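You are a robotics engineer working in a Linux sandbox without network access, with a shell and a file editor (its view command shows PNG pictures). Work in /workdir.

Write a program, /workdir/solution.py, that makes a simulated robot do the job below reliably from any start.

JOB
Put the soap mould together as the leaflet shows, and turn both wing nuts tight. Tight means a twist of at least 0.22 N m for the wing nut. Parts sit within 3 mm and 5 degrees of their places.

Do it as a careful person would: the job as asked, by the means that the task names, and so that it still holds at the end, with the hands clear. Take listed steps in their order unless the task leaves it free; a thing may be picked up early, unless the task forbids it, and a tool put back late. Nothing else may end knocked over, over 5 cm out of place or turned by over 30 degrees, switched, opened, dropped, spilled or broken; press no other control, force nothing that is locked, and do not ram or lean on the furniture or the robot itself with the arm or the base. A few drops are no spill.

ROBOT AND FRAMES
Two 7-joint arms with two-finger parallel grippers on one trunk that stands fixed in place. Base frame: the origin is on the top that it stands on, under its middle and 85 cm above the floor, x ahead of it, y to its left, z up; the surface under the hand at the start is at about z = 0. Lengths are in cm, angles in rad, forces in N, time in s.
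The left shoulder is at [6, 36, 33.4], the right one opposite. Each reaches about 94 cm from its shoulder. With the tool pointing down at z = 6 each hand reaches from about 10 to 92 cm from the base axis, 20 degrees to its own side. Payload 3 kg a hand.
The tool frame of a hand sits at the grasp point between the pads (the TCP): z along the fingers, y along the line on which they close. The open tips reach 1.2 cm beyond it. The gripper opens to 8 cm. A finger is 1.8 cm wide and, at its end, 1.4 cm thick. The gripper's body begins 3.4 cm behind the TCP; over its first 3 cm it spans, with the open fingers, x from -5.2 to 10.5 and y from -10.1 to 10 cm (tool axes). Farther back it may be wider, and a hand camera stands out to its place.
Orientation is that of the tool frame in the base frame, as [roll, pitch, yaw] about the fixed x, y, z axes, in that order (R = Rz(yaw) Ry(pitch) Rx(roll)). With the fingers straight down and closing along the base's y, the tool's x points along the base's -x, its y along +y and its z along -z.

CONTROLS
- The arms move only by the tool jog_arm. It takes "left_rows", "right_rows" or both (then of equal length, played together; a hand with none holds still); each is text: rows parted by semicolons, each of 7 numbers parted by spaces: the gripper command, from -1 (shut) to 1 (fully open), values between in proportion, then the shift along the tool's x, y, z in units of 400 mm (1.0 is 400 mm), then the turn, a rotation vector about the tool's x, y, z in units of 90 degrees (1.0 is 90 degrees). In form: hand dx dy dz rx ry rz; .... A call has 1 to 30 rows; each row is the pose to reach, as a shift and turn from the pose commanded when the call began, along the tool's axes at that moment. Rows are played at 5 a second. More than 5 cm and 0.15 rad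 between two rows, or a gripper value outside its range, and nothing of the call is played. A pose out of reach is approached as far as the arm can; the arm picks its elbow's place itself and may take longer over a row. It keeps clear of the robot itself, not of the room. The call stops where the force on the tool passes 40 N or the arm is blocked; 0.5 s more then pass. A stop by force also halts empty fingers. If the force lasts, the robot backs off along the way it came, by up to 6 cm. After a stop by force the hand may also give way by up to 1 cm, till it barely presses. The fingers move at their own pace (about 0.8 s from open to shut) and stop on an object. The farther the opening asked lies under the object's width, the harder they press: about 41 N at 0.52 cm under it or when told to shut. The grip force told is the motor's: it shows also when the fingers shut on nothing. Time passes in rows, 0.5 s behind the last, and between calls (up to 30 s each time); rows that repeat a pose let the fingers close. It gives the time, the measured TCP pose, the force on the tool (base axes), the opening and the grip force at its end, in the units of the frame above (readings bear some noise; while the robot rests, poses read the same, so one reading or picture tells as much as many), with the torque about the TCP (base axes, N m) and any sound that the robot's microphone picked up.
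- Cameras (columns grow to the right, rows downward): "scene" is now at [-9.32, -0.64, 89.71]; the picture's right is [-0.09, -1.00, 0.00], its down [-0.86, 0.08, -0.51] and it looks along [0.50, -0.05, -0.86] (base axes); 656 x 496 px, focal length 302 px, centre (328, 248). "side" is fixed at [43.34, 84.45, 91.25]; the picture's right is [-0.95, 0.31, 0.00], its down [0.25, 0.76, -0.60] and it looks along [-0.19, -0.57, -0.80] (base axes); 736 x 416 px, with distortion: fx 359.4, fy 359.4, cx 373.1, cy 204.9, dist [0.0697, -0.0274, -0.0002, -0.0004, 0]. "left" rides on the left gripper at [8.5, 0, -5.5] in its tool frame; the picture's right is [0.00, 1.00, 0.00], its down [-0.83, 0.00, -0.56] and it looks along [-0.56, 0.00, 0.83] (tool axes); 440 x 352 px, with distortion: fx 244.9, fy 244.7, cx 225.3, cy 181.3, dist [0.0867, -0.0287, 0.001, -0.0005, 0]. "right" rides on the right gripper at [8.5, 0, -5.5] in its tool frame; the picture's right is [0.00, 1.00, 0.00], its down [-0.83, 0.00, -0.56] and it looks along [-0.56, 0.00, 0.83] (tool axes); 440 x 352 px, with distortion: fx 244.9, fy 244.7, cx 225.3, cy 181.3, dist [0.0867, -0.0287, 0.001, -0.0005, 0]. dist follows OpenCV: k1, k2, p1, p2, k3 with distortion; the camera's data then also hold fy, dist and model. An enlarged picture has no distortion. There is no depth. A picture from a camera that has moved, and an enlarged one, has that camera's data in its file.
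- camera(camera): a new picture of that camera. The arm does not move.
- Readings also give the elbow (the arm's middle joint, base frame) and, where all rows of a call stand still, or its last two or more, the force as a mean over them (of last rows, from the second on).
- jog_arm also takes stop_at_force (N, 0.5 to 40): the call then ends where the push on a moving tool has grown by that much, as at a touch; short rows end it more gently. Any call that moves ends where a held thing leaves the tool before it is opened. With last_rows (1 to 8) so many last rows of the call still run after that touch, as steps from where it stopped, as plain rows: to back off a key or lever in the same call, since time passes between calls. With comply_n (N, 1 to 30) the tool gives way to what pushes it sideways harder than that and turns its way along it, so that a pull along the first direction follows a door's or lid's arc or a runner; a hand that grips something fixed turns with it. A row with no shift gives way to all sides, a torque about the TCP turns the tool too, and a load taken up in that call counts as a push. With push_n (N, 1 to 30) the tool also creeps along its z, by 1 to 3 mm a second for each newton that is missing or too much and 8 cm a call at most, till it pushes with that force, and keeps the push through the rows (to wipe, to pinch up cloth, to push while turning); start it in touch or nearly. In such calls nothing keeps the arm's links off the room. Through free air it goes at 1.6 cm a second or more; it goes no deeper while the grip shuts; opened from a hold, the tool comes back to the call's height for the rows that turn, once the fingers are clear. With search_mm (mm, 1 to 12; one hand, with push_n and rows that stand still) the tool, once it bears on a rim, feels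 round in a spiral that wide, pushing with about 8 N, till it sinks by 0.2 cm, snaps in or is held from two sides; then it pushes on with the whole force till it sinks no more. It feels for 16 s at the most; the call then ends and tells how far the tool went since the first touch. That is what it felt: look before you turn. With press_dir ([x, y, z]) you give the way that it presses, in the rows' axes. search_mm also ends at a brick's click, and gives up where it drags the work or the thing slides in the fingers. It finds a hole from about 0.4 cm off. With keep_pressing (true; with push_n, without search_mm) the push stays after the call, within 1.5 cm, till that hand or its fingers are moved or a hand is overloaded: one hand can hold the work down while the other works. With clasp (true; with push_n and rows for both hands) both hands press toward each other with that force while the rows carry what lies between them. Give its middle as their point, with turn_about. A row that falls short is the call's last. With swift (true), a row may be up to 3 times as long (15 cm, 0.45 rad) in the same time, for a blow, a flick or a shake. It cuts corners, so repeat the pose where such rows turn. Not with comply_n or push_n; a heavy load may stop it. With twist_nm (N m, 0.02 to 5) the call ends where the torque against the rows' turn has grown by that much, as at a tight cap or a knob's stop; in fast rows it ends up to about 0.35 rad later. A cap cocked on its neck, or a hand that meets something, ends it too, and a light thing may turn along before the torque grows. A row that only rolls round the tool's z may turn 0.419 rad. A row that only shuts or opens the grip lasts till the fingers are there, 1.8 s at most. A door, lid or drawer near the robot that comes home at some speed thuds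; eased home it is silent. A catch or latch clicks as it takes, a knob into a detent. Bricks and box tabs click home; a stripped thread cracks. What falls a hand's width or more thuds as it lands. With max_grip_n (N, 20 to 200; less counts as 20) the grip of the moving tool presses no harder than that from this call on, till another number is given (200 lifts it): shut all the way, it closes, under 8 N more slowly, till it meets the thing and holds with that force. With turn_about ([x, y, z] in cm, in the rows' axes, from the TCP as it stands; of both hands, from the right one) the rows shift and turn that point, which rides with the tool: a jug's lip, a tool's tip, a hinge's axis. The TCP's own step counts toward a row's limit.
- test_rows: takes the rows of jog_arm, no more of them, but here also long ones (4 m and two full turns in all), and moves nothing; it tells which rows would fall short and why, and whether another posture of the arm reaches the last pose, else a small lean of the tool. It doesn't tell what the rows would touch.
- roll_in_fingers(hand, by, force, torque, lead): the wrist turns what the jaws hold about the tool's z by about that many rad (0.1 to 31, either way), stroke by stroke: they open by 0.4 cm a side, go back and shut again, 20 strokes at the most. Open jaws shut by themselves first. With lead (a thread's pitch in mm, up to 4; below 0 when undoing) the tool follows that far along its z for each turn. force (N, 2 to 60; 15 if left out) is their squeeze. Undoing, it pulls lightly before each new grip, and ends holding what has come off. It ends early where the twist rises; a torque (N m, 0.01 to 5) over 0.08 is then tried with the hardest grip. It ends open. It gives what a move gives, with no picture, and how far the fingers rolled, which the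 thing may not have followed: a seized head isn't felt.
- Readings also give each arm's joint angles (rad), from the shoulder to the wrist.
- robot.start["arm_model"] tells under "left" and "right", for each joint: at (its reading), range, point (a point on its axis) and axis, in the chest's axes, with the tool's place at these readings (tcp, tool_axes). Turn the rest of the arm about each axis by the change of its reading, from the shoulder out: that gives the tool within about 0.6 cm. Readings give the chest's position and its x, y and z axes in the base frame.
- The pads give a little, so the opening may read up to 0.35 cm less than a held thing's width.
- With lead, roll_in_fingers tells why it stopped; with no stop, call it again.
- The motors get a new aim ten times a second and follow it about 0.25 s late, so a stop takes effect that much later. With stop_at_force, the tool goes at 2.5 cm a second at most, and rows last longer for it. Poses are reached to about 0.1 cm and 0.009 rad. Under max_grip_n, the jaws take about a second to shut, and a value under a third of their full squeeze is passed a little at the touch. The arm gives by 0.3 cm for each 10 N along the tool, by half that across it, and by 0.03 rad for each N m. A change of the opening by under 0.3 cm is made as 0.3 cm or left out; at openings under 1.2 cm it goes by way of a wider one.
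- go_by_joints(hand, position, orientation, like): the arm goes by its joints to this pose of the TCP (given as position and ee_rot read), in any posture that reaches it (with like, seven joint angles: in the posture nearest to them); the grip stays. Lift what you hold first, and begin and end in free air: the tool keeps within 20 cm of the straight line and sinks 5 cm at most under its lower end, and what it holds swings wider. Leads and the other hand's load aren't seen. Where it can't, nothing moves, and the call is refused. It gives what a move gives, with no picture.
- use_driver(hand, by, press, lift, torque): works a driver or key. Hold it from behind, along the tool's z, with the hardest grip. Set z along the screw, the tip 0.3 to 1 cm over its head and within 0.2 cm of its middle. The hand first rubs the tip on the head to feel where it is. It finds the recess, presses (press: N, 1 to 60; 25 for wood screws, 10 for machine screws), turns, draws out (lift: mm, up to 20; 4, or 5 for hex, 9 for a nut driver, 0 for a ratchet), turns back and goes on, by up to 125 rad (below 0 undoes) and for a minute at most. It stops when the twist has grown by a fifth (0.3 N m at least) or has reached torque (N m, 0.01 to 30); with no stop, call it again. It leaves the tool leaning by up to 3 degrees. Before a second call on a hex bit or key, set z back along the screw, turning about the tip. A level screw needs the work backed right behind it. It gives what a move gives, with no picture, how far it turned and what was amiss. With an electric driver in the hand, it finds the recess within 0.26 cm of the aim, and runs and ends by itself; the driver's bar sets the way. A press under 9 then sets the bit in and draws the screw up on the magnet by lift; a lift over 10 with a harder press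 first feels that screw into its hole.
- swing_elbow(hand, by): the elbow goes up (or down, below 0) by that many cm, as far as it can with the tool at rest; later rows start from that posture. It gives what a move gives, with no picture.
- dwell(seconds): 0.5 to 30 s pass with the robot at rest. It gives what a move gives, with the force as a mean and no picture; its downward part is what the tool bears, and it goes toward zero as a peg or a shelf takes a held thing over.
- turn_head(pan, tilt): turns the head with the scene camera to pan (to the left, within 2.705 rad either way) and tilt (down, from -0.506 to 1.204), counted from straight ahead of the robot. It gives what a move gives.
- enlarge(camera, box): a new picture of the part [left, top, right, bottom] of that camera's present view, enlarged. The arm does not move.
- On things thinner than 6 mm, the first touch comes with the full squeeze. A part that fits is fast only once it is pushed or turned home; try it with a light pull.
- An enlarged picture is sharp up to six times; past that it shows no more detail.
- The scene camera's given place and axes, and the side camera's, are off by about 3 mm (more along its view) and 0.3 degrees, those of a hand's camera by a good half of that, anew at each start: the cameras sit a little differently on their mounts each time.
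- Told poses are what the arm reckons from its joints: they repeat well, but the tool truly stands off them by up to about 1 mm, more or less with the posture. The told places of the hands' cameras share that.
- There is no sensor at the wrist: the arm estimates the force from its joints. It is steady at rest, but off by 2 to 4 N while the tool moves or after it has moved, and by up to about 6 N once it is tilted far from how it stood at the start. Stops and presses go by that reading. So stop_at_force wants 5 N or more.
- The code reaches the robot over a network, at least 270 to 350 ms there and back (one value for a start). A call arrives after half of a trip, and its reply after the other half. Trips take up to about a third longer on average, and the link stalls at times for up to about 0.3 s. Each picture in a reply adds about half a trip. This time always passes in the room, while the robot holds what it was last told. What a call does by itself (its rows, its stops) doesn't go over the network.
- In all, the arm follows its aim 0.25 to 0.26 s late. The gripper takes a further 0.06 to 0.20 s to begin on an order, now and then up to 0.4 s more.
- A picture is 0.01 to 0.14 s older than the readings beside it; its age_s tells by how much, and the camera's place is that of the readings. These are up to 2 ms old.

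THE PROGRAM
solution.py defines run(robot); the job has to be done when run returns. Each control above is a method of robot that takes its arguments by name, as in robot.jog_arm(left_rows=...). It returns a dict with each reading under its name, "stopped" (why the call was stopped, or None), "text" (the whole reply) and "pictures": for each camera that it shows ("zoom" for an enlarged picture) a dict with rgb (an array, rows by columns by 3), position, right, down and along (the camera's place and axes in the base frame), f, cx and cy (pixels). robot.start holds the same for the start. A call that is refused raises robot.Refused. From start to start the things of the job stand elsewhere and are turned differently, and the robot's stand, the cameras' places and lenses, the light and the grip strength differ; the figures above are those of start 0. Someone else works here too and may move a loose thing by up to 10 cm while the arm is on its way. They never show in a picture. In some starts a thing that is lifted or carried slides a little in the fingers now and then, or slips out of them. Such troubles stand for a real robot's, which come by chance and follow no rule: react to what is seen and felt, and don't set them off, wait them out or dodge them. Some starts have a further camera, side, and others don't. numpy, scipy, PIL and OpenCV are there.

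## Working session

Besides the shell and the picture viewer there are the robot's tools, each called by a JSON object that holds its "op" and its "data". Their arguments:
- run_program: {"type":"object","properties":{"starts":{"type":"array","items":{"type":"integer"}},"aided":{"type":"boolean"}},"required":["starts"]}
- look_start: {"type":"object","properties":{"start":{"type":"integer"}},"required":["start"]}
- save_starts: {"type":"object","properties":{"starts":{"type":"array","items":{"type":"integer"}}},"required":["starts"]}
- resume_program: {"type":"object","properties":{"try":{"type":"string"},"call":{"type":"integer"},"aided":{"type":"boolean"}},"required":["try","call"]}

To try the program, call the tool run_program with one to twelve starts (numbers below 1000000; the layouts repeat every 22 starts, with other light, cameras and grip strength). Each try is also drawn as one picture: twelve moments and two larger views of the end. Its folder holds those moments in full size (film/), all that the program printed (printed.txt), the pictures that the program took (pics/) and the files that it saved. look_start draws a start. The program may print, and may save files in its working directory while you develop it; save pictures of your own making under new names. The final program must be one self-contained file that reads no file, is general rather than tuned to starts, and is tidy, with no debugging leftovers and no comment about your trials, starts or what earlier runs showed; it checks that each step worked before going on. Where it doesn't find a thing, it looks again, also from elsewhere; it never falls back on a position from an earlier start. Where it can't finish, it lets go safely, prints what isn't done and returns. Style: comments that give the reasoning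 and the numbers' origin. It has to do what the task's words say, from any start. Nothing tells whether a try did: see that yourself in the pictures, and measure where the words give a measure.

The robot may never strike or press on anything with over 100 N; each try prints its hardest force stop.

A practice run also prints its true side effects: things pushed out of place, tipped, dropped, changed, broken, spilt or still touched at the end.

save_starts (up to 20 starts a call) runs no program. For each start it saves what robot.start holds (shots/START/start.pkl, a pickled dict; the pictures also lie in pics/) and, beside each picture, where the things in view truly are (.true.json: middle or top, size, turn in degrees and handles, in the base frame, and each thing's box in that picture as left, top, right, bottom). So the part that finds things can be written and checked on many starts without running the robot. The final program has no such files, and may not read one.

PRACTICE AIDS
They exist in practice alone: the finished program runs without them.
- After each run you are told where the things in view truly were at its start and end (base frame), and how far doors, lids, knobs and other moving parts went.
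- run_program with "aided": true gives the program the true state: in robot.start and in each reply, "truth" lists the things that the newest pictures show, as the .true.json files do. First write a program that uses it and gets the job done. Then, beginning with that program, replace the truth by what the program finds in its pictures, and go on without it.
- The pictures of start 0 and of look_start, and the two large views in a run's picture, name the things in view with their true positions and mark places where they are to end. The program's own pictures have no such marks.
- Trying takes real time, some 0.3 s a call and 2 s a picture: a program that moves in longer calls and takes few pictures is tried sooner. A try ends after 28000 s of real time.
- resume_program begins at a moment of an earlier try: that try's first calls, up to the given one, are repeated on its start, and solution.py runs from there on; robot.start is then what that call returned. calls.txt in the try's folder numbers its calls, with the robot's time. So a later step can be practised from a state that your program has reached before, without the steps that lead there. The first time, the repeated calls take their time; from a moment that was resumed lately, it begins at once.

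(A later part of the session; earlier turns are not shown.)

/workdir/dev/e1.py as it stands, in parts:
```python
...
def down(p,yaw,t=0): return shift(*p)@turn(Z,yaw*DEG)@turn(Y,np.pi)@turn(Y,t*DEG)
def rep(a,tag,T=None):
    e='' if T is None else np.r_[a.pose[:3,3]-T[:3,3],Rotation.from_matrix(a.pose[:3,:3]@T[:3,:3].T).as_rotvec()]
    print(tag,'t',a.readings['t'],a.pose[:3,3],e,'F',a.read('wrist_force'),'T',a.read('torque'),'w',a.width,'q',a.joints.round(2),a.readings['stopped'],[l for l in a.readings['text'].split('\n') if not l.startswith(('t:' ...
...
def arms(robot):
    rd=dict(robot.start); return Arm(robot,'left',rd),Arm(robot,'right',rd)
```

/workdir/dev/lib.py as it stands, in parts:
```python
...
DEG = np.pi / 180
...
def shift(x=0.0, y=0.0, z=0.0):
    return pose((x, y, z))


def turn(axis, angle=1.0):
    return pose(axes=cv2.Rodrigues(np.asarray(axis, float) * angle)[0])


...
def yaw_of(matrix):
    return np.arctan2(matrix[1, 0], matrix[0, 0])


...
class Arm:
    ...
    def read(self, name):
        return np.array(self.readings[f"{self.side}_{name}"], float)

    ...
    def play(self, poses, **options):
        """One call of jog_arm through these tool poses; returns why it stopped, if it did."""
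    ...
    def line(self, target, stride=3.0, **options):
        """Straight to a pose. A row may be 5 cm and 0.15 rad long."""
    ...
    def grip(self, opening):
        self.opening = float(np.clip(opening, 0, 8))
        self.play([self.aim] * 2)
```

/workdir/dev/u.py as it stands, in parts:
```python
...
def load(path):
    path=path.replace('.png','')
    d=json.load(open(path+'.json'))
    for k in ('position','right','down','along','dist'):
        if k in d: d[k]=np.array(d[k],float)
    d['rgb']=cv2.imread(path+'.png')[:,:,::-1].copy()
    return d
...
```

```bash
cd /workdir && ls && ls dev dev/src runs
```

```text
dev
pics
runs
shots
solution.py
start0
dev:
build.sh
e1.py
lib.py
m.py
src
tile.py
u.py
x0.py
x1.py

dev/src:
00_head.py
10_geometry.py
40_chain.py
50_arm.py

runs:
003_start0
004_start0
005_start0
006_start18
007_start18
008_start0
009_start18
010_start18
011_start18
```

```bash
cd /workdir && cat dev/src/*.py && cat dev/e1.py dev/m.py dev/build.sh dev/u.py dev/tile.py
```

```text
"""Puts the soap mould together and tightens its two wing nuts."""

import itertools

import cv2
import numpy as np
from scipy.spatial.transform import Rotation


# ----------------------------------------------------------------------------
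# Poses: 4 x 4 matrices, lengths in cm
# ----------------------------------------------------------------------------

X, Y, Z = np.eye(3)
DEG = np.pi / 180


def pose(position=(0, 0, 0), axes=np.eye(3)):
    matrix = np.eye(4)
    matrix[:3, :3], matrix[:3, 3] = axes, position
    return matrix


def shift(x=0.0, y=0.0, z=0.0):
    return pose((x, y, z))


def turn(axis, angle=1.0):
    return pose(axes=cv2.Rodrigues(np.asarray(axis, float) * angle)[0])


def inv(matrix):
    return pose(-matrix[:3, :3].T @ matrix[:3, 3], matrix[:3, :3].T)


def carry(matrix, points):
    """The points as they lie once `matrix` has moved them."""
    return np.asarray(points, float) @ matrix[:3, :3].T + matrix[:3, 3]


def unit(vectors):
    return vectors / np.maximum(np.linalg.norm(vectors, axis=-1, keepdims=True), 1e-9)


def step_of(matrix):
    """A pose as six numbers: its shift and its rotation vector."""
    return np.r_[matrix[:3, 3], Rotation.from_matrix(matrix[:3, :3]).as_rotvec()]


def from_step(step):
    return pose(step[:3], cv2.Rodrigues(np.asarray(step[3:], float))[0])


def gap(a, b):
    """Distance and angle between two poses."""
    step = step_of(inv(a) @ b)
    return np.linalg.norm(step[:3]), np.linalg.norm(step[3:])


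def between(a, b, share):
    return a @ from_step(step_of(inv(a) @ b) * share)


def lifted(matrix, height):
    return shift(z=height) @ matrix


def tool_pose(position, closing, pointing):
    """The tool with its fingers along `pointing`, closing along `closing`."""
    y, z = unit(np.asarray(closing, float)), unit(np.asarray(pointing, float))
    return pose(position, np.c_[np.cross(y, z), y, z])


def yaw_of(matrix):
    return np.arctan2(matrix[1, 0], matrix[0, 0])


# ----------------------------------------------------------------------------
# The arm's joints
# ----------------------------------------------------------------------------

class Chain:
    """Kinematics of one arm, from the model that the robot gives."""

    def __init__(self, start, side):
        model = start["arm_model"][side]
        chest = pose(start["chest position"], np.array(start["chest axes"]).T)
        self.at = np.array(model["at"])
        self.low, self.high = np.array(model["range"]).T
        self.points = carry(chest, model["point"])
        self.axes = unit(np.array(model["axis"]) @ chest[:3, :3].T)
        self.tool = chest @ pose(model["tcp"], np.array(model["tool_axes"]).T)
        self.shoulder = self.points[0]
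        # The joints that roll (1, 3, 5, 7) count the other way round on one arm.
        self.sense = np.sign(self.axes[0, 2])

    def forward(self, joints):
        """Tool poses, joint points and joint axes for rows of joint angles."""
        joints = np.atleast_2d(joints)
        axes, origin = np.tile(np.eye(3), (len(joints), 1, 1)), np.zeros((len(joints), 3))
        points, lines = [], []
        for point, axis, angle in zip(self.points, self.axes, (joints - self.at).T):
            points.append(axes @ point + origin)
            lines.append(axes @ axis)
            cross = np.cross(np.eye(3), axis)
            axes = axes @ (np.eye(3) + np.sin(angle)[:, None, None] * cross
                           + (1 - np.cos(angle))[:, None, None] * (cross @ cross))
            origin = points[-1] - axes @ point
        tools = np.tile(np.eye(4), (len(joints), 1, 1))
        tools[:, :3, :3] = axes @ self.tool[:3, :3]
        tools[:, :3, 3] = axes @ self.tool[:3, 3] + origin
        return tools, np.stack(points, 1), np.stack(lines, 1)

    def solve(self, target, joints, rounds=25, hold_third=False):
        """Damped least squares from each row of `joints`; tells which arrived."""
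        joints = np.array(np.atleast_2d(joints), float)
        arm = 30.0  # cm that weigh as much as one rad
        for _ in range(rounds):
            tools, points, lines = self.forward(joints)
            twist = Rotation.from_matrix(target[:3, :3] @ tools[:, :3, :3].transpose(0, 2, 1))
            miss = np.c_[(target[:3, 3] - tools[:, :3, 3]) / arm, twist.as_rotvec()]
            arrived = np.abs(miss).max(1) < 2e-3
            if arrived.all():
                break
            slopes = np.concatenate([np.cross(lines, tools[:, None, :3, 3] - points) / arm, lines], 2)
            if hold_third:
                slopes[:, 2] = 0
            normal = slopes.transpose(0, 2, 1) @ slopes + 1e-3 * np.eye(6)
            change = (slopes @ np.linalg.solve(normal, miss[..., None]))[..., 0]
            change /= np.maximum(1, np.abs(change).max(1, keepdims=True) / 0.5)
            joints = joints + change
            joints[:, :6] = np.clip(joints[:, :6], self.low[:6], self.high[:6])
        joints[:, 6] = (joints[:, 6] - self.mid[6] + np.pi) % (2 * np.pi) + self.mid[6] - np.pi
        return joints, arrived

    @property
    def mid(self):
        return (self.low + self.high) / 2

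    def room(self, joints):
        """How far the tightest joint is from its stop."""
        return np.minimum(joints - self.low, self.high - joints).min(-1)

    def strain(self, joints):
        """Low for a plain posture: elbow up, no joint near its stop, and neither
        shoulder nor wrist so straight that two of their axes line up."""
        joints = np.atleast_2d(joints)
        near = np.maximum(0, 0.5 - np.minimum(joints - self.low, self.high - joints))
        return (8 * (near ** 2).sum(1) + 0.5 * joints[:, 2] ** 2 + 0.05 * joints[:, 4] ** 2
                + 2 * np.maximum(0, 0.25 - np.abs(joints[:, 1]))
                + 2 * np.maximum(0, 0.35 - np.abs(joints[:, 5])))

    def postures(self, target):
        """Joint angles that reach a tool pose, the plainest first."""
        wrist = carry(target, (0, 0, -20)) - self.shoulder
        bearing = np.arctan2(wrist[1], wrist[0]) * self.sense
        seeds = [(bearing - 0.7 * third, 0.4, third, 2.1, fifth, 0.9, self.mid[6])
                 for third in (0, -0.4, 0.4, -0.9, 0.9) for fifth in (0, -1.5, 1.5)]
        seeds = np.array(seeds)
        # Spin the last joint first so that the search begins near the right roll.
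        tools = self.forward(seeds)[0]
        spin = np.arctan2(tools[:, :3, 1] @ target[:3, 0] - tools[:, :3, 0] @ target[:3, 1],
                          tools[:, :3, 0] @ target[:3, 0] + tools[:, :3, 1] @ target[:3, 1])
        seeds[:, 6] += spin * np.sign(self.axes[6] @ self.tool[:3, 2])
        joints, arrived = self.solve(target, seeds, hold_third=True)
        joints = joints[arrived & (self.room(joints) > 0.12)]
        joints = joints[np.sort(np.unique(joints.round(1), axis=0, return_index=True)[1])]
        return joints[np.argsort(self.strain(joints))]


# ----------------------------------------------------------------------------
# Moving an arm
# ----------------------------------------------------------------------------

class Setback(Exception):
    """A step did not work out; the job goes on from a fresh look."""


class Arm:
    """One arm, its gripper and its camera."""

    def __init__(self, robot, side, readings):
        self.robot, self.side, self.readings = robot, side, readings
        self.chain = Chain(robot.start, side)
        # Rows count from the commanded pose, which no reading gives.
        self.aim = self.pose
        self.opening = float(np.clip(self.width, 0, 8))
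        # How the camera truly sits against where it is said to be, in tool axes.
        self.mount = np.eye(4)

    def read(self, name):
        return np.array(self.readings[f"{self.side}_{name}"], float)

    @property
    def pose(self):
        return pose(self.read("position"), Rotation.from_euler("xyz", self.read("ee_rot")).as_matrix())

    @property
    def joints(self):
        return self.read("joint angles")

    @property
    def width(self):
        return float(self.read("gripper_width"))

    def play(self, poses, **options):
        """One call of jog_arm through these tool poses; returns why it stopped, if it did."""
        steps = [step_of(inv(self.aim) @ row) / np.repeat([40, np.pi / 2], 3) for row in poses]
        rows = "; ".join(" ".join(f"{n:.5f}" for n in (self.opening / 4 - 1, *step)) for step in steps)
        reply = self.robot.jog_arm(**{f"{self.side}_rows": rows}, **options)
        self.readings.update(reply)
        distance, angle = gap(poses[-1], self.pose)
        if reply["stopped"] or "push_n" in options or distance > 0.5 or angle > 0.05:
            way = poses[-1][:3, 3] - self.aim[:3, 3]
            if "row's line" in str(reply["stopped"]) and np.linalg.norm(way) > 0.05:
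                share = (self.pose[:3, 3] - self.aim[:3, 3]) @ way / (way @ way)
                self.aim = between(self.aim, poses[-1], share)
            else:
                self.aim = self.pose
            if not reply["stopped"] and "push_n" not in options:
                return "the arm fell short"
        else:
            self.aim = poses[-1]
        return reply["stopped"]

    def line(self, target, stride=3.0, **options):
        """Straight to a pose. A row may be 5 cm and 0.15 rad long."""
        start = self.aim
        distance, angle = gap(start, target)
        count = int(max(1, np.ceil(distance / stride), np.ceil(angle / 0.12)))
        poses = [between(start, target, (k + 1) / count) for k in range(count)] + [target]
        for first in range(0, len(poses), 30):
            stopped = self.play(poses[first:first + 30], **options)
            if stopped:
                return stopped
        return None

    def swing(self, target, joints):
        """By the joints to a pose, in the posture given."""
        reply = self.robot.go_by_joints(
            hand=self.side, position=target[:3, 3].tolist(), like=[float(q) for q in joints],
            orientation=Rotation.from_matrix(target[:3, :3]).as_euler("xyz").tolist())
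        self.readings.update(reply)
        self.aim = self.pose if reply["stopped"] else target
        return reply["stopped"]

    def grip(self, opening):
        self.opening = float(np.clip(opening, 0, 8))
        self.play([self.aim] * 2)


np.set_printoptions(suppress=True,precision=3,linewidth=150)
def down(p,yaw,t=0): return shift(*p)@turn(Z,yaw*DEG)@turn(Y,np.pi)@turn(Y,t*DEG)
def rep(a,tag,T=None):
    e='' if T is None else np.r_[a.pose[:3,3]-T[:3,3],Rotation.from_matrix(a.pose[:3,:3]@T[:3,:3].T).as_rotvec()]
    print(tag,'t',a.readings['t'],a.pose[:3,3],e,'F',a.read('wrist_force'),'T',a.read('torque'),'w',a.width,'q',a.joints.round(2),a.readings['stopped'],[l for l in a.readings['text'].split('\n') if not l.startswith(('t:','left_','right_','chest','head','stopped')) and 'allow a turn' not in l])
def sw(a,T,k=0):
    q=a.chain.postures(T)[k]; a.swing(T,q); rep(a,'swing',T); print('    wanted',q.round(2))
def truth(a,name):
    for t in a.robot.camera(camera=a.side)['truth']:
        if name in t['name']: print('   ',t['name'],t['centre'],t['yaw'],t['tilt'],t.get('foot_top_z'))
def arms(robot):
    rd=dict(robot.start); return Arm(robot,'left',rd),Arm(robot,'right',rd)
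def run(robot):
    L,R=arms(robot)
    for a in (L,R): a.line(shift(-5,0,6)@a.aim)
    sw(L,down((32,62,42),0))
    a=R
    sw(a,down((23.1,12.5,18),90)); a.grip(4.5)
    a.line(down((23.1,12.5,5.6),90)); rep(a,'down',down((23.1,12.5,5.6),90)); a.grip(0)
    a.line(down((23.1,12.5,18),90))
    T=down((36.75,-8.27,15),90); sw(a,T)
    for k in range(4):
        a.play([T@inv(a.pose)@a.aim]*2); rep(a,'settle',T)
    a.line(lifted(a.aim,-8),stride=.5,stop_at_force=8); rep(a,'block'); a.grip(4.5); a.line(lifted(a.aim,8)); truth(a,'clamp')
    sw(R,down((36,-5,32),0))
    sw(R,down((32,-62,42),0))
    a=L
    sw(a,down((36,5,32),0))
    sw(a,down((23.1,-3,15),0)); a.grip(5.5)
    a.line(down((23.1,-3,2.9),0)); a.grip(0); a.line(down((23.1,-3,15),0))
    T=down((36.75,-8.27,12.5),0); sw(a,T)
    for k in range(4):
        a.play([T@inv(a.pose)@a.aim]*2); rep(a,'settle',T)
    a.line(lifted(a.aim,-2.2),stride=.2,stop_at_force=6); rep(a,'nut'); truth(a,'wing')
    a.play([a.aim]*8,push_n=6); rep(a,'push'); truth(a,'wing')
#!/bin/bash
# build.sh [extra file appended]
cd /workdir; cat dev/src/*.py > dev/lib.py; cat dev/lib.py $@ > solution.py
import json,cv2,numpy as np
def load(path):
    path=path.replace('.png','')
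    d=json.load(open(path+'.json'))
    for k in ('position','right','down','along','dist'):
        if k in d: d[k]=np.array(d[k],float)
    d['rgb']=cv2.imread(path+'.png')[:,:,::-1].copy()
    return d
def proj(pic,P):
    d=np.asarray(P,float)-pic['position']
    z=d@pic['along']; x=d@pic['right']/z; y=d@pic['down']/z
    if 'dist' in pic:
        k1,k2,p1,p2,k3=pic['dist']; r2=x*x+y*y; f=1+k1*r2+k2*r2**2+k3*r2**3
        x,y=x*f+2*p1*x*y+p2*(r2+2*x*x), y*f+p1*(r2+2*y*y)+2*p2*x*y
    return np.stack([pic['cx']+pic['f']*x,pic['cy']+pic.get('fy',pic['f'])*y],-1)
def ray(pic,u,v):
    d=pic['along']+pic['right']*(u-pic['cx'])/pic['f']+pic['down']*(v-pic['cy'])/pic.get('fy',pic['f'])
    return d/np.linalg.norm(d)
def rect(pic,o,a,b,ra,rb,ppc=50,grid=True,gamma=1):
    A,Bv=np.meshgrid(np.arange(ra[0],ra[1],1/ppc),np.arange(rb[1],rb[0],-1/ppc))
    P=np.array(o)+A[...,None]*np.array(a)+Bv[...,None]*np.array(b)
    uv=(proj(pic,P)-0.5).astype(np.float32)
    im=cv2.remap(pic['rgb'],uv[...,0],uv[...,1],cv2.INTER_CUBIC)[:,:,::-1].copy()
    if gamma!=1: im=(255*(im/255.)**gamma).astype(np.uint8)
    if grid:
        ov=im.copy()
        for t in range(int(np.ceil(ra[0])),int(ra[1])+1):
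            x=int(round((t-ra[0])*ppc)); cv2.line(ov,(x,0),(x,im.shape[0]),(0,255,0),1); cv2.putText(im,str(t),(x+2,12),0,.4,(0,255,255),1)
        for t in range(int(np.ceil(rb[0])),int(rb[1])+1):
            y=int(round((rb[1]-t)*ppc)); cv2.line(ov,(0,y),(im.shape[1],y),(0,255,0),1); cv2.putText(im,str(t),(2,y-2),0,.4,(0,255,255),1)
        im=cv2.addWeighted(im,.75,ov,.25,0)
    return im
def vs(ims):
    W=max(i.shape[1] for i in ims); return np.vstack([cv2.copyMakeBorder(i,0,3,0,W-i.shape[1],0) for i in ims])
def hs(ims):
    H=max(i.shape[0] for i in ims); return np.hstack([cv2.copyMakeBorder(i,0,H-i.shape[0],0,3,0) for i in ims])
import sys,cv2,numpy as np
# tile.py out ncols [rot180] files...
out=sys.argv[1]; n=int(sys.argv[2]); fs=sys.argv[3:]
rot=False
if fs[0]=='rot': rot=True; fs=fs[1:]
sc=1
if fs[0].startswith('s='): sc=float(fs[0][2:]); fs=fs[1:]
ims=[cv2.imread(f) for f in fs]
if rot: ims=[i[::-1,::-1] for i in ims]
if sc!=1: ims=[cv2.resize(i,None,fx=sc,fy=sc,interpolation=cv2.INTER_AREA if sc<1 else cv2.INTER_CUBIC) for i in ims]
H=max(i.shape[0] for i in ims); W=max(i.shape[1] for i in ims)
while len(ims)%n: ims.append(np.zeros((H,W,3),np.uint8))
ims=[cv2.copyMakeBorder(i,0,H-i.shape[0],0,W-i.shape[1],0) for i in ims]
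cv2.imwrite(out,np.vstack([np.hstack(ims[k:k+n]) for k in range(0,len(ims),n)]))
```

```bash
cd /workdir && cat runs/011_start18/calls.txt | cut -c1-200 && cat runs/011_start18/printed.txt | cut -c1-330; ls runs/011_start18 runs/011_start18/*/ | head -60
```

```text
1 1.5 s jog_arm
2 3.2 s jog_arm
3 5.8 s go_by_joints
4 8.9 s go_by_joints
5 10.5 s jog_arm
6 12.6 s jog_arm
7 14.3 s jog_arm
8 16.3 s jog_arm
9 18.1 s go_by_joints
10 19.4 s jog_arm
11 20.7 s jog_arm
12 22.0 s jog_arm
13 23.2 s jog_arm
14 27.5 s jog_arm
15 28.9 s jog_arm
16 30.6 s jog_arm
17 30.9 s camera
18 34.4 s go_by_joints
19 38.1 s go_by_joints
20 41.7 s go_by_joints
21 43.5 s go_by_joints
22 45.1 s jog_arm
23 47.2 s jog_arm
24 49.2 s jog_arm
25 51.3 s jog_arm
26 52.9 s go_by_joints
27 54.2 s jog_arm
28 55.5 s jog_arm
29 56.8 s jog_arm
30 58.1 s jog_arm
31 60.5 s jog_arm
32 60.9 s camera
33 63.5 s jog_arm
34 63.9 s camera
swing t 5.8 [31.96 62.03 42.05] [-0.04   0.03   0.05   0.004  0.002 -0.002] F [ 0.  -1.1  0. ] T [ 0.18 -0.01  0.07] w 8.01 q [-0.8  -0.61  0.01  2.42  0.    1.32 -0.79] None []
    wanted [-0.79 -0.61  0.    2.43 -0.    1.32 -0.79]
swing t 8.9 [23.01 12.51 18.02] [-0.09   0.01   0.02  -0.003 -0.002 -0.002] F [-0.4  0.9  0.7] T [0.11 0.15 0.09] w 8.01 q [ 1.15  0.13  0.09  2.34 -0.02  0.67 -0.32] None []
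    wanted [ 1.23  0.13  0.    2.34  0.    0.67 -0.34]
down t 12.6 [23.08 12.53  5.62] [-0.02   0.03   0.02  -0.003  0.    -0.002] F [0.2 0.5 1.5] T [-0.18  0.17  0.17] w 4.5 q [ 1.19  0.43  0.03  2.33 -0.04  0.39 -0.31] None []
swing t 18.1 [36.75 -8.3  15.01] [ 0.    -0.03   0.01  -0.002 -0.002 -0.003] F [0.6 1.5 1.1] T [ 0.02  0.27 -0.1 ] w 2.6 q [ 0.86 -0.04 -0.13  2.68 -0.02  0.51 -0.82] None []
    wanted [ 0.73 -0.04  0.    2.68  0.    0.5  -0.84]
settle t 19.4 [36.77 -8.26 14.97] [ 0.02   0.01  -0.03  -0.002 -0.    -0.001] F [1.  1.3 0.5] T [0.   0.28 0.05] w 2.6 q [ 0.86 -0.04 -0.13  2.68 -0.02  0.5  -0.82] None []
settle t 20.7 [36.77 -8.27 14.97] [ 0.02   0.    -0.03   0.007 -0.002  0.007] F [0.6 1.1 0.4] T [-0.1   0.26  0.23] w 2.6 q [ 0.86 -0.04 -0.13  2.69 -0.    0.5  -0.84] None []
settle t 22.0 [36.78 -8.26 15.06] [ 0.03   0.01   0.06  -0.002  0.    -0.002] F [0.9 0.6 0.2] T [-0.13  0.32  0.11] w 2.6 q [ 0.86 -0.04 -0.13  2.68 -0.02  0.51 -0.82] None []
settle t 23.2 [36.66 -8.21 15.03] [-0.09   0.06   0.03  -0.002  0.    -0.002] F [0.9 0.9 0. ] T [-0.14  0.38  0.19] w 2.6 q [ 0.86 -0.05 -0.13  2.68 -0.02  0.51 -0.82] None []
block t 27.5 [36.73 -8.26  7.43]  F [1.3 0.2 1.6] T [-0.24  0.29  0.16] w 2.6 q [ 0.84  0.19 -0.09  2.67  0.06  0.28 -0.87] stopped in row 17 (right hand): the force on the tool changed by as much as was asked; the commanded pose now lies on the row's line, as far along as the tool got []
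    clamp block [36.7, -7.6, 5.4] -90.0 0 [2.7, 8.1]
    clamp block [24.8, -19.1, 3.6] -101.0 0 [0.9, 6.3]
swing t 34.4 [35.99 -5.   32.03] [-0.01   0.     0.03   0.001 -0.    -0.001] F [ 1.   2.  -0.6] T [-0.28  0.15 -0.14] w 4.5 q [ 0.81 -0.34 -0.01  2.46 -0.    1.02  0.8 ] None []
    wanted [ 0.8  -0.34  0.    2.46  0.    1.01  0.8 ]
swing t 38.1 [ 31.98 -62.03  42.03] [-0.02  -0.03   0.03   0.001 -0.002  0.002] F [-0.4  0.7  1.1] T [-0.02  0.26 -0.06] w 4.5 q [-0.8  -0.61  0.01  2.42  0.01  1.32 -0.8 ] None []
    wanted [-0.79 -0.61  0.    2.43  0.    1.32 -0.79]
swing t 41.7 [35.96  4.97 31.98] [-0.04  -0.03  -0.02   0.004 -0.002 -0.002] F [-1.6 -0.5 -0.6] T [ 0.17 -0.18  0.06] w 8.01 q [ 0.82 -0.34 -0.01  2.46 -0.01  1.02  0.81] None []
    wanted [ 0.8  -0.34  0.    2.46 -0.    1.01  0.8 ]
swing t 43.5 [23.11 -3.03 14.97] [ 0.01  -0.03  -0.03   0.002 -0.002 -0.001] F [ 0.1 -1.   1.6] T [ 0.26  0.09 -0.02] w 8.01 q [ 1.08 -0.01  0.08  2.64 -0.    0.51  1.16] None []
    wanted [ 1.16 -0.02  0.    2.64  0.    0.51  1.16]
swing t 52.9 [36.77 -8.25 12.49] [ 0.02   0.02  -0.01  -0.    -0.002 -0.001] F [ 0.3 -1.  -0.1] T [0.22 0.01 0.04] w 4.06 q [ 0.98  0.3  -0.01  2.26  0.    0.57  0.96] None []
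    wanted [ 0.96  0.31  0.    2.26 -0.    0.57  0.96]
settle t 54.2 [36.76 -8.25 12.49] [ 0.01   0.02  -0.01   0.002 -0.002 -0.001] F [-0.2 -0.8  0. ] T [ 0.18 -0.03  0.04] w 4.06 q [ 0.98  0.3  -0.01  2.26  0.    0.57  0.96] None []
settle t 55.5 [36.78 -8.34 12.49] [ 0.03  -0.07  -0.01   0.002 -0.002 -0.001] F [ 0.4 -0.2  1.1] T [0.1  0.04 0.07] w 4.06 q [ 0.98  0.31 -0.01  2.26  0.    0.57  0.96] None []
settle t 56.8 [36.68 -8.21 12.48] [-0.07   0.06  -0.02  -0.007  0.009  0.001] F [-0.9  0.   0.1] T [-0.04 -0.23  0.04] w 4.06 q [ 0.97  0.3  -0.    2.27  0.02  0.57  0.94] None []
settle t 58.1 [36.77 -8.33 12.56] [ 0.02  -0.06   0.06   0.002 -0.002  0.001] F [-0.7  0.4  0.2] T [-0.05 -0.24  0.05] w 4.06 q [ 0.98  0.31 -0.01  2.26  0.    0.57  0.96] None []
nut t 60.5 [36.76 -8.28 11.54]  F [-1.  -1.2  0.5] T [ 0.19 -0.16  0.02] w 4.06 q [ 0.97  0.33 -0.01  2.26  0.    0.55  0.96] stopped in row 8 (left hand): the force on the tool changed by as much as was asked; the commanded pose now lies on the row's line, as far along as the tool got []
    wing nut [36.8, -8.3, 10.7] -90.0 2 [9.6, 11.8]
    wing nut [23.1, -10.2, 2.0] -90.0 0 [0.9, 3.0]
push t 63.5 [36.78 -8.31 11.54]  F [-1.9  0.2  4.8] T [ 0.23 -0.17 -0.01] w 4.06 q [ 0.97  0.33 -0.01  2.26  0.    0.55  0.96] None []
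    wing nut [36.8, -8.3, 10.7] -90.0 2 [9.6, 11.8]
    wing nut [23.1, -10.2, 2.0] -90.0 0 [0.9, 3.0]
runs/011_start18:
calls.txt
film
film.png
pics
printed.txt
solution.py

runs/011_start18/film/:
00_0s.png
01_6s.png
02_13s.png
03_18s.png
04_23s.png
05_29s.png
06_42s.png
07_47s.png
08_53s.png
09_58s.png
10_64s.png
11_64s.png

runs/011_start18/pics/:
000_left.json
000_left.png
000_right.json
000_right.png
000_scene.json
000_scene.png
000_side.json
000_side.png
022_right.json
022_right.png
042_left.json
042_left.png
045_left.json
045_left.png
```

View /workdir/start0/pics/000_scene.png

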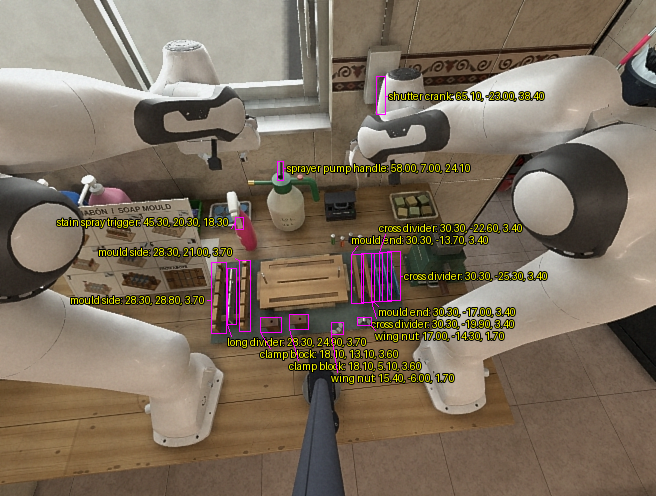

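```bash
cd /workdir && cat > dev/m.py <<'EOF'
import pickle
def run(robot):
    print(list(robot.start.keys()))
    st=pickle.load(open('/workdir/shots/18/start.pkl','rb'))
    if 'arm_model' not in robot.start: robot.start['arm_model']=st['arm_model']
    L,R=arms(robot); a=L; a.opening=0
    def tr():
        for t in a.robot.camera(camera=a.side)['truth']:
            if ('wing' in t['name'] or 'clamp' in t['name']) and t['centre'][0]>30: print('   ',t)
    rep(a,'start'); tr()
    # turn clockwise (seen from above) = about tool +z
    for k in range(6):
        base=a.aim
        a.play([base@turn(Z,0.1*(j+1)) for j in range(3)],push_n=5); rep(a,'turn%d'%k); tr()
EOF
dev/build.sh dev/e1.py dev/m.py
```

```text
(no output)
```

{"op": "resume_program", "data": {"try": "011_start18", "call": 33, "aided": true}}

```text
start 18: the program ran to its end; ended at 76 s after 13 calls; force stops 0; side effects: mould nut0 is still touched; picture: runs/012_start18/film.png
truly, at the start (base frame, cm): mould side middle [33.3, 28.8, 3.7], turned 0.0 degrees; mould side middle [33.3, 21.0, 3.7], turned 0.0 degrees; long divider middle [33.3, 24.9, 3.7], turned 0.0 degrees; mould end middle [35.3, -13.7, 3.4], turned 0.0 degrees; mould end middle [17.2, -19.5, 0.6], turned -87.0 degrees; cross divider middle [35.3, -19.9, 3.4], turned 0.0 degrees; cross divider middle [35.3, -22.6, 3.4], turned 0.0 degrees; cross divider middle [35.3, -25.3, 3.4], turned 0.0 degrees; clamp block middle [23.1, 13.2, 3.6], turned -90.0 degrees; clamp block middle [24.8, -19.1, 3.6], turned -101.0 degrees; wing nut middle [23.1, -3.0, 2.0], turned -90.0 degrees; wing nut middle [23.1, -10.2, 2.0], turned -90.0 degrees; sprayer pump handle middle [63.0, 7.0, 24.1], slid to 0.0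 (shut 0.0, open 9.0); stain spray trigger middle [50.3, 20.3, 18.3], turned to -0.0 degrees (shut 0.0, open 18.0); shutter crank middle [70.1, -23.0, 38.4], turned to 0.0 degrees (shut 0.0, open 360.0); sprayer trigger button middle [63.0, 1.2, 21.0], slid to -0.0 (shut 0.0, open 0.4)
truly, at the end (base frame, cm): mould side middle [33.3, 28.8, 3.7], turned 0.0 degrees; mould side middle [33.3, 21.0, 3.7], turned 0.0 degrees; long divider middle [33.3, 24.9, 3.7], turned 0.0 degrees; mould end middle [35.3, -13.7, 3.4], turned 0.0 degrees; mould end middle [17.2, -19.5, 0.6], turned -87.0 degrees; cross divider middle [35.3, -19.9, 3.4], turned 0.0 degrees; cross divider middle [35.3, -22.6, 3.4], turned 0.0 degrees; cross divider middle [35.3, -25.3, 3.4], turned 0.0 degrees; clamp block middle [36.7, -7.7, 5.4], turned -90.0 degrees; clamp block middle [24.8, -19.1, 3.6], turned -101.0 degrees; wing nut middle [36.7, -8.3, 9.7], turned 167.0 degrees; wing nut middle [23.1, -10.2, 2.0], turned -90.0 degrees; mould base middle [36.7, 3.1, 5.3], turned -90.0 degrees; soap mould board middle [33.3, 2.0, 1.2], turned -90.0 degrees; rechargeable battery middle [49.8, -11.0, 2.5], turned -90.0 degrees; rechargeable battery middle [51.0, -8.0, 2.5], turned -90.0 degrees
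truly, parts that move: sprayer pump handle slides from 0 (shut) to 90 (open) mm: 0 at the start, 0 to 0 on the way, 0 at the end; stain spray trigger turns from 0 (shut) to 18 (open) degrees: -0 at the start, -0 to -0 on the way, -0 at the end; shutter crank turns from 0 (shut) to 360 (open) degrees: 0 at the start, 0 to 0 on the way, 0 at the end; sprayer trigger button slides from 0 (shut) to 4 (open) mm: -0 at the start, -0 to -0 on the way, -0 at the end; grater drum turns from 0 (shut) to 360 (open) degrees: 0 at the start, 0 to 0 on the way, 0 at the end; soap flaker crank turns from 0 (shut) to 360 (open) degrees: 0 at the start, 0 to 0 on the way, 0 at the end; flake drawer slides from 0 (shut) to 80 (open) mm: 0 at the start, 0 to 0 on the way, 0 at the end; softener pump slides from 0 (shut) to 13 (open) mm: -0 at the start, -0 to -0 on the way, -0 at the end
, -8.3, 10.7], 'size': [4.2, 1.6, 2.1], 'yaw': -90.0, 'tilt': 2, 'foot_top_z': [9.6, 11.8]}
turn0 t 65.5 [36.75 -8.37 11.55]  F [-1.5 -0.3  4.3] T [ 0.06 -0.25  0.03] w 4.06 q [ 0.92  0.33  0.04  2.26 -0.04  0.56  0.69] None []
    {'name': 'clamp block', 'centre': [36.7, -7.6, 5.4], 'size': [4.9, 2.6, 5.4], 'yaw': -90.0, 'tilt': 0, 'foot_top_z': [2.7, 8.1]}
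    {'name': 'wing nut', 'centre': [36.7, -8.4, 10.7], 'size': [4.2, 1.6, 2.1], 'yaw': -107.0, 'tilt': 2, 'foot_top_z': [9.6, 11.8]}
turn1 t 67.6 [36.72 -8.36 11.55]  F [-1.7  0.4  3.7] T [ 0.07 -0.16  0.04] w 4.06 q [ 0.87  0.33  0.1   2.26 -0.06  0.55  0.41] None []
    {'name': 'clamp block', 'centre': [36.7, -7.6, 5.4], 'size': [4.9, 2.6, 5.4], 'yaw': -90.0, 'tilt': 0, 'foot_top_z': [2.7, 8.1]}
    {'name': 'wing nut', 'centre': [36.7, -8.3, 10.7], 'size': [4.2, 1.6, 2.1], 'yaw': -124.0, 'tilt': 2, 'foot_top_z': [9.6, 11.8]}
turn2 t 69.6 [36.8  -8.23 11.34]  F [-1.6  0.1  0.4] T [ 0.18 -0.08  0.06] w 4.06 q [ 0.81  0.34  0.14  2.26 -0.1   0.55  0.14] None []
    {'name': 'clamp block', 'centre': [36.7, -7.7, 5.4], 'size': [4.9, 2.6, 5.4], 'yaw': -90.0, 'tilt': 0, 'foot_top_z': [2.7, 8.1]}
    {'name': 'wing nut', 'centre': [36.8, -8.2, 10.5], 'size': [4.2, 1.6, 2.1], 'yaw': -142.0, 'tilt': 2, 'foot_top_z': [9.3, 11.6]}
turn3 t 71.5 [36.77 -8.28 10.78]  F [-0.2 -0.3 -0.7] T [ 0.11 -0.05 -0.08] w 4.06 q [ 0.76  0.35  0.2   2.26 -0.14  0.54 -0.14] None []
    {'name': 'clamp block', 'centre': [36.7, -7.7, 5.4], 'size': [4.9, 2.6, 5.4], 'yaw': -90.0, 'tilt': 0, 'foot_top_z': [2.7, 8.1]}
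    {'name': 'wing nut', 'centre': [36.7, -8.2, 9.9], 'size': [4.2, 1.6, 2.1], 'yaw': -159.0, 'tilt': 4, 'foot_top_z': [8.8, 11.1]}
turn4 t 73.6 [36.73 -8.29 10.6 ]  F [-2.5  0.8  3.9] T [ 0.11 -0.34  0.01] w 4.06 q [ 0.71  0.36  0.24  2.26 -0.19  0.53 -0.39] None []
    {'name': 'clamp block', 'centre': [36.7, -7.7, 5.4], 'size': [4.9, 2.6, 5.4], 'yaw': -90.0, 'tilt': 0, 'foot_top_z': [2.7, 8.1]}
    {'name': 'wing nut', 'centre': [36.7, -8.3, 9.7], 'size': [4.2, 1.6, 2.1], 'yaw': -176.0, 'tilt': 0, 'foot_top_z': [8.7, 10.8]}
turn5 t 75.6 [36.72 -8.29 10.59]  F [-3.1  0.9  4.8] T [ 0.13 -0.43  0.02] w 4.06 q [ 0.65  0.37  0.3   2.26 -0.23  0.53 -0.67] None []
    {'name': 'clamp block', 'centre': [36.7, -7.7, 5.4], 'size': [4.9, 2.6, 5.4], 'yaw': -90.0, 'tilt': 0, 'foot_top_z': [2.7, 8.1]}
    {'name': 'wing nut', 'centre': [36.7, -8.3, 9.7], 'size': [4.2, 1.6, 2.1], 'yaw': 167.0, 'tilt': 0, 'foot_top_z': [8.7, 10.8]}
```

```bash
cd /workdir && cat runs/012_start18/calls.txt | tail -4; head -2 runs/012_start18/printed.txt | cut -c1-600; cat > dev/m.py <<'EOF'
import pickle
def run(robot):
    st=pickle.load(open('/workdir/shots/18/start.pkl','rb'))
    if 'arm_model' not in robot.start: robot.start['arm_model']=st['arm_model']
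    L,R=arms(robot); a=L; a.opening=0
    def tr():
        for t in a.robot.camera(camera=a.side)['truth']:
            if ('wing' in t['name'] or 'clamp' in t['name']) and t['centre'][0]>30: print('   ',t['name'],t['centre'],t['yaw'],t['tilt'],t['foot_top_z'])
    rep(a,'start'); tr()
    a.grip(5.2); rep(a,'open'); tr()
    T0=down((36.75,-8.27,10.6),40)
    T1=T0
    def roll(ang,dz=0,**o):
        base=a.aim; n=int(np.ceil(abs(ang)/0.4))
        return a.play([base@shift(z=dz*(j+1)/n)@turn(Z,ang*(j+1)/n) for j in range(n)]+[base@shift(z=dz)@turn(Z,ang)],**o)
    y=yaw_of(a.pose)
    a.aim=a.pose
    yaw=(yaw_of(a.pose)/DEG+180+180)%360-180; print('yaw',yaw)
    a.line(down((36.75,-8.27,10.6),yaw))
    z=10.6
    for k in range(14):
        roll(-np.pi); rep(a,'back%d'%k)
        a.grip(0); rep(a,'shut')
        s=roll(np.pi,0.05,twist_nm=0.3); rep(a,'turn'); tr()
        if s: break
        a.grip(5.2)
EOF
dev/build.sh dev/e1.py dev/m.py
```

```text
43 73.6 s jog_arm
44 74.0 s camera
45 75.6 s jog_arm
46 76.0 s camera
['stopped', 'text', 't', 'left_position', 'left_ee_rot', 'left_wrist_force', 'left_mean force', 'left_torque', 'left_gripper_width', 'left_gripper_force', 'left_joint angles', 'left_elbow', 'right_position', 'right_ee_rot', 'right_wrist_force', 'right_mean force', 'right_torque', 'right_gripper_width', 'right_gripper_force', 'right_joint angles', 'right_elbow', "left joints allow a turn about the tool's z of", 'chest position', 'chest axes', 'truth', 'pictures', 'arm_model']
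start t 63.5 [36.78 -8.34 11.55]  F [-1.9  0.2  4.8] T [ 0.23 -0.17 -0.01] w 4.06 q [ 0.97  0.33 -0.01  2.26  0.    0.55  0.96] None []
```

```bash
cd /workdir && python - <<'EOF'
s=open('dev/m.py').read()
s=s.replace("""    a.grip(5.2); rep(a,'open'); tr()
    T0""","""    T0""")
s=s.replace("""    y=yaw_of(a.pose)
""","""    roll(1.6,0.02); rep(a,'first'); tr()
    a.grip(5.2); rep(a,'open'); tr()
""")
open('dev/m.py','w').write(s)
EOF
dev/build.sh dev/e1.py dev/m.py
```

```text
(no output)
```

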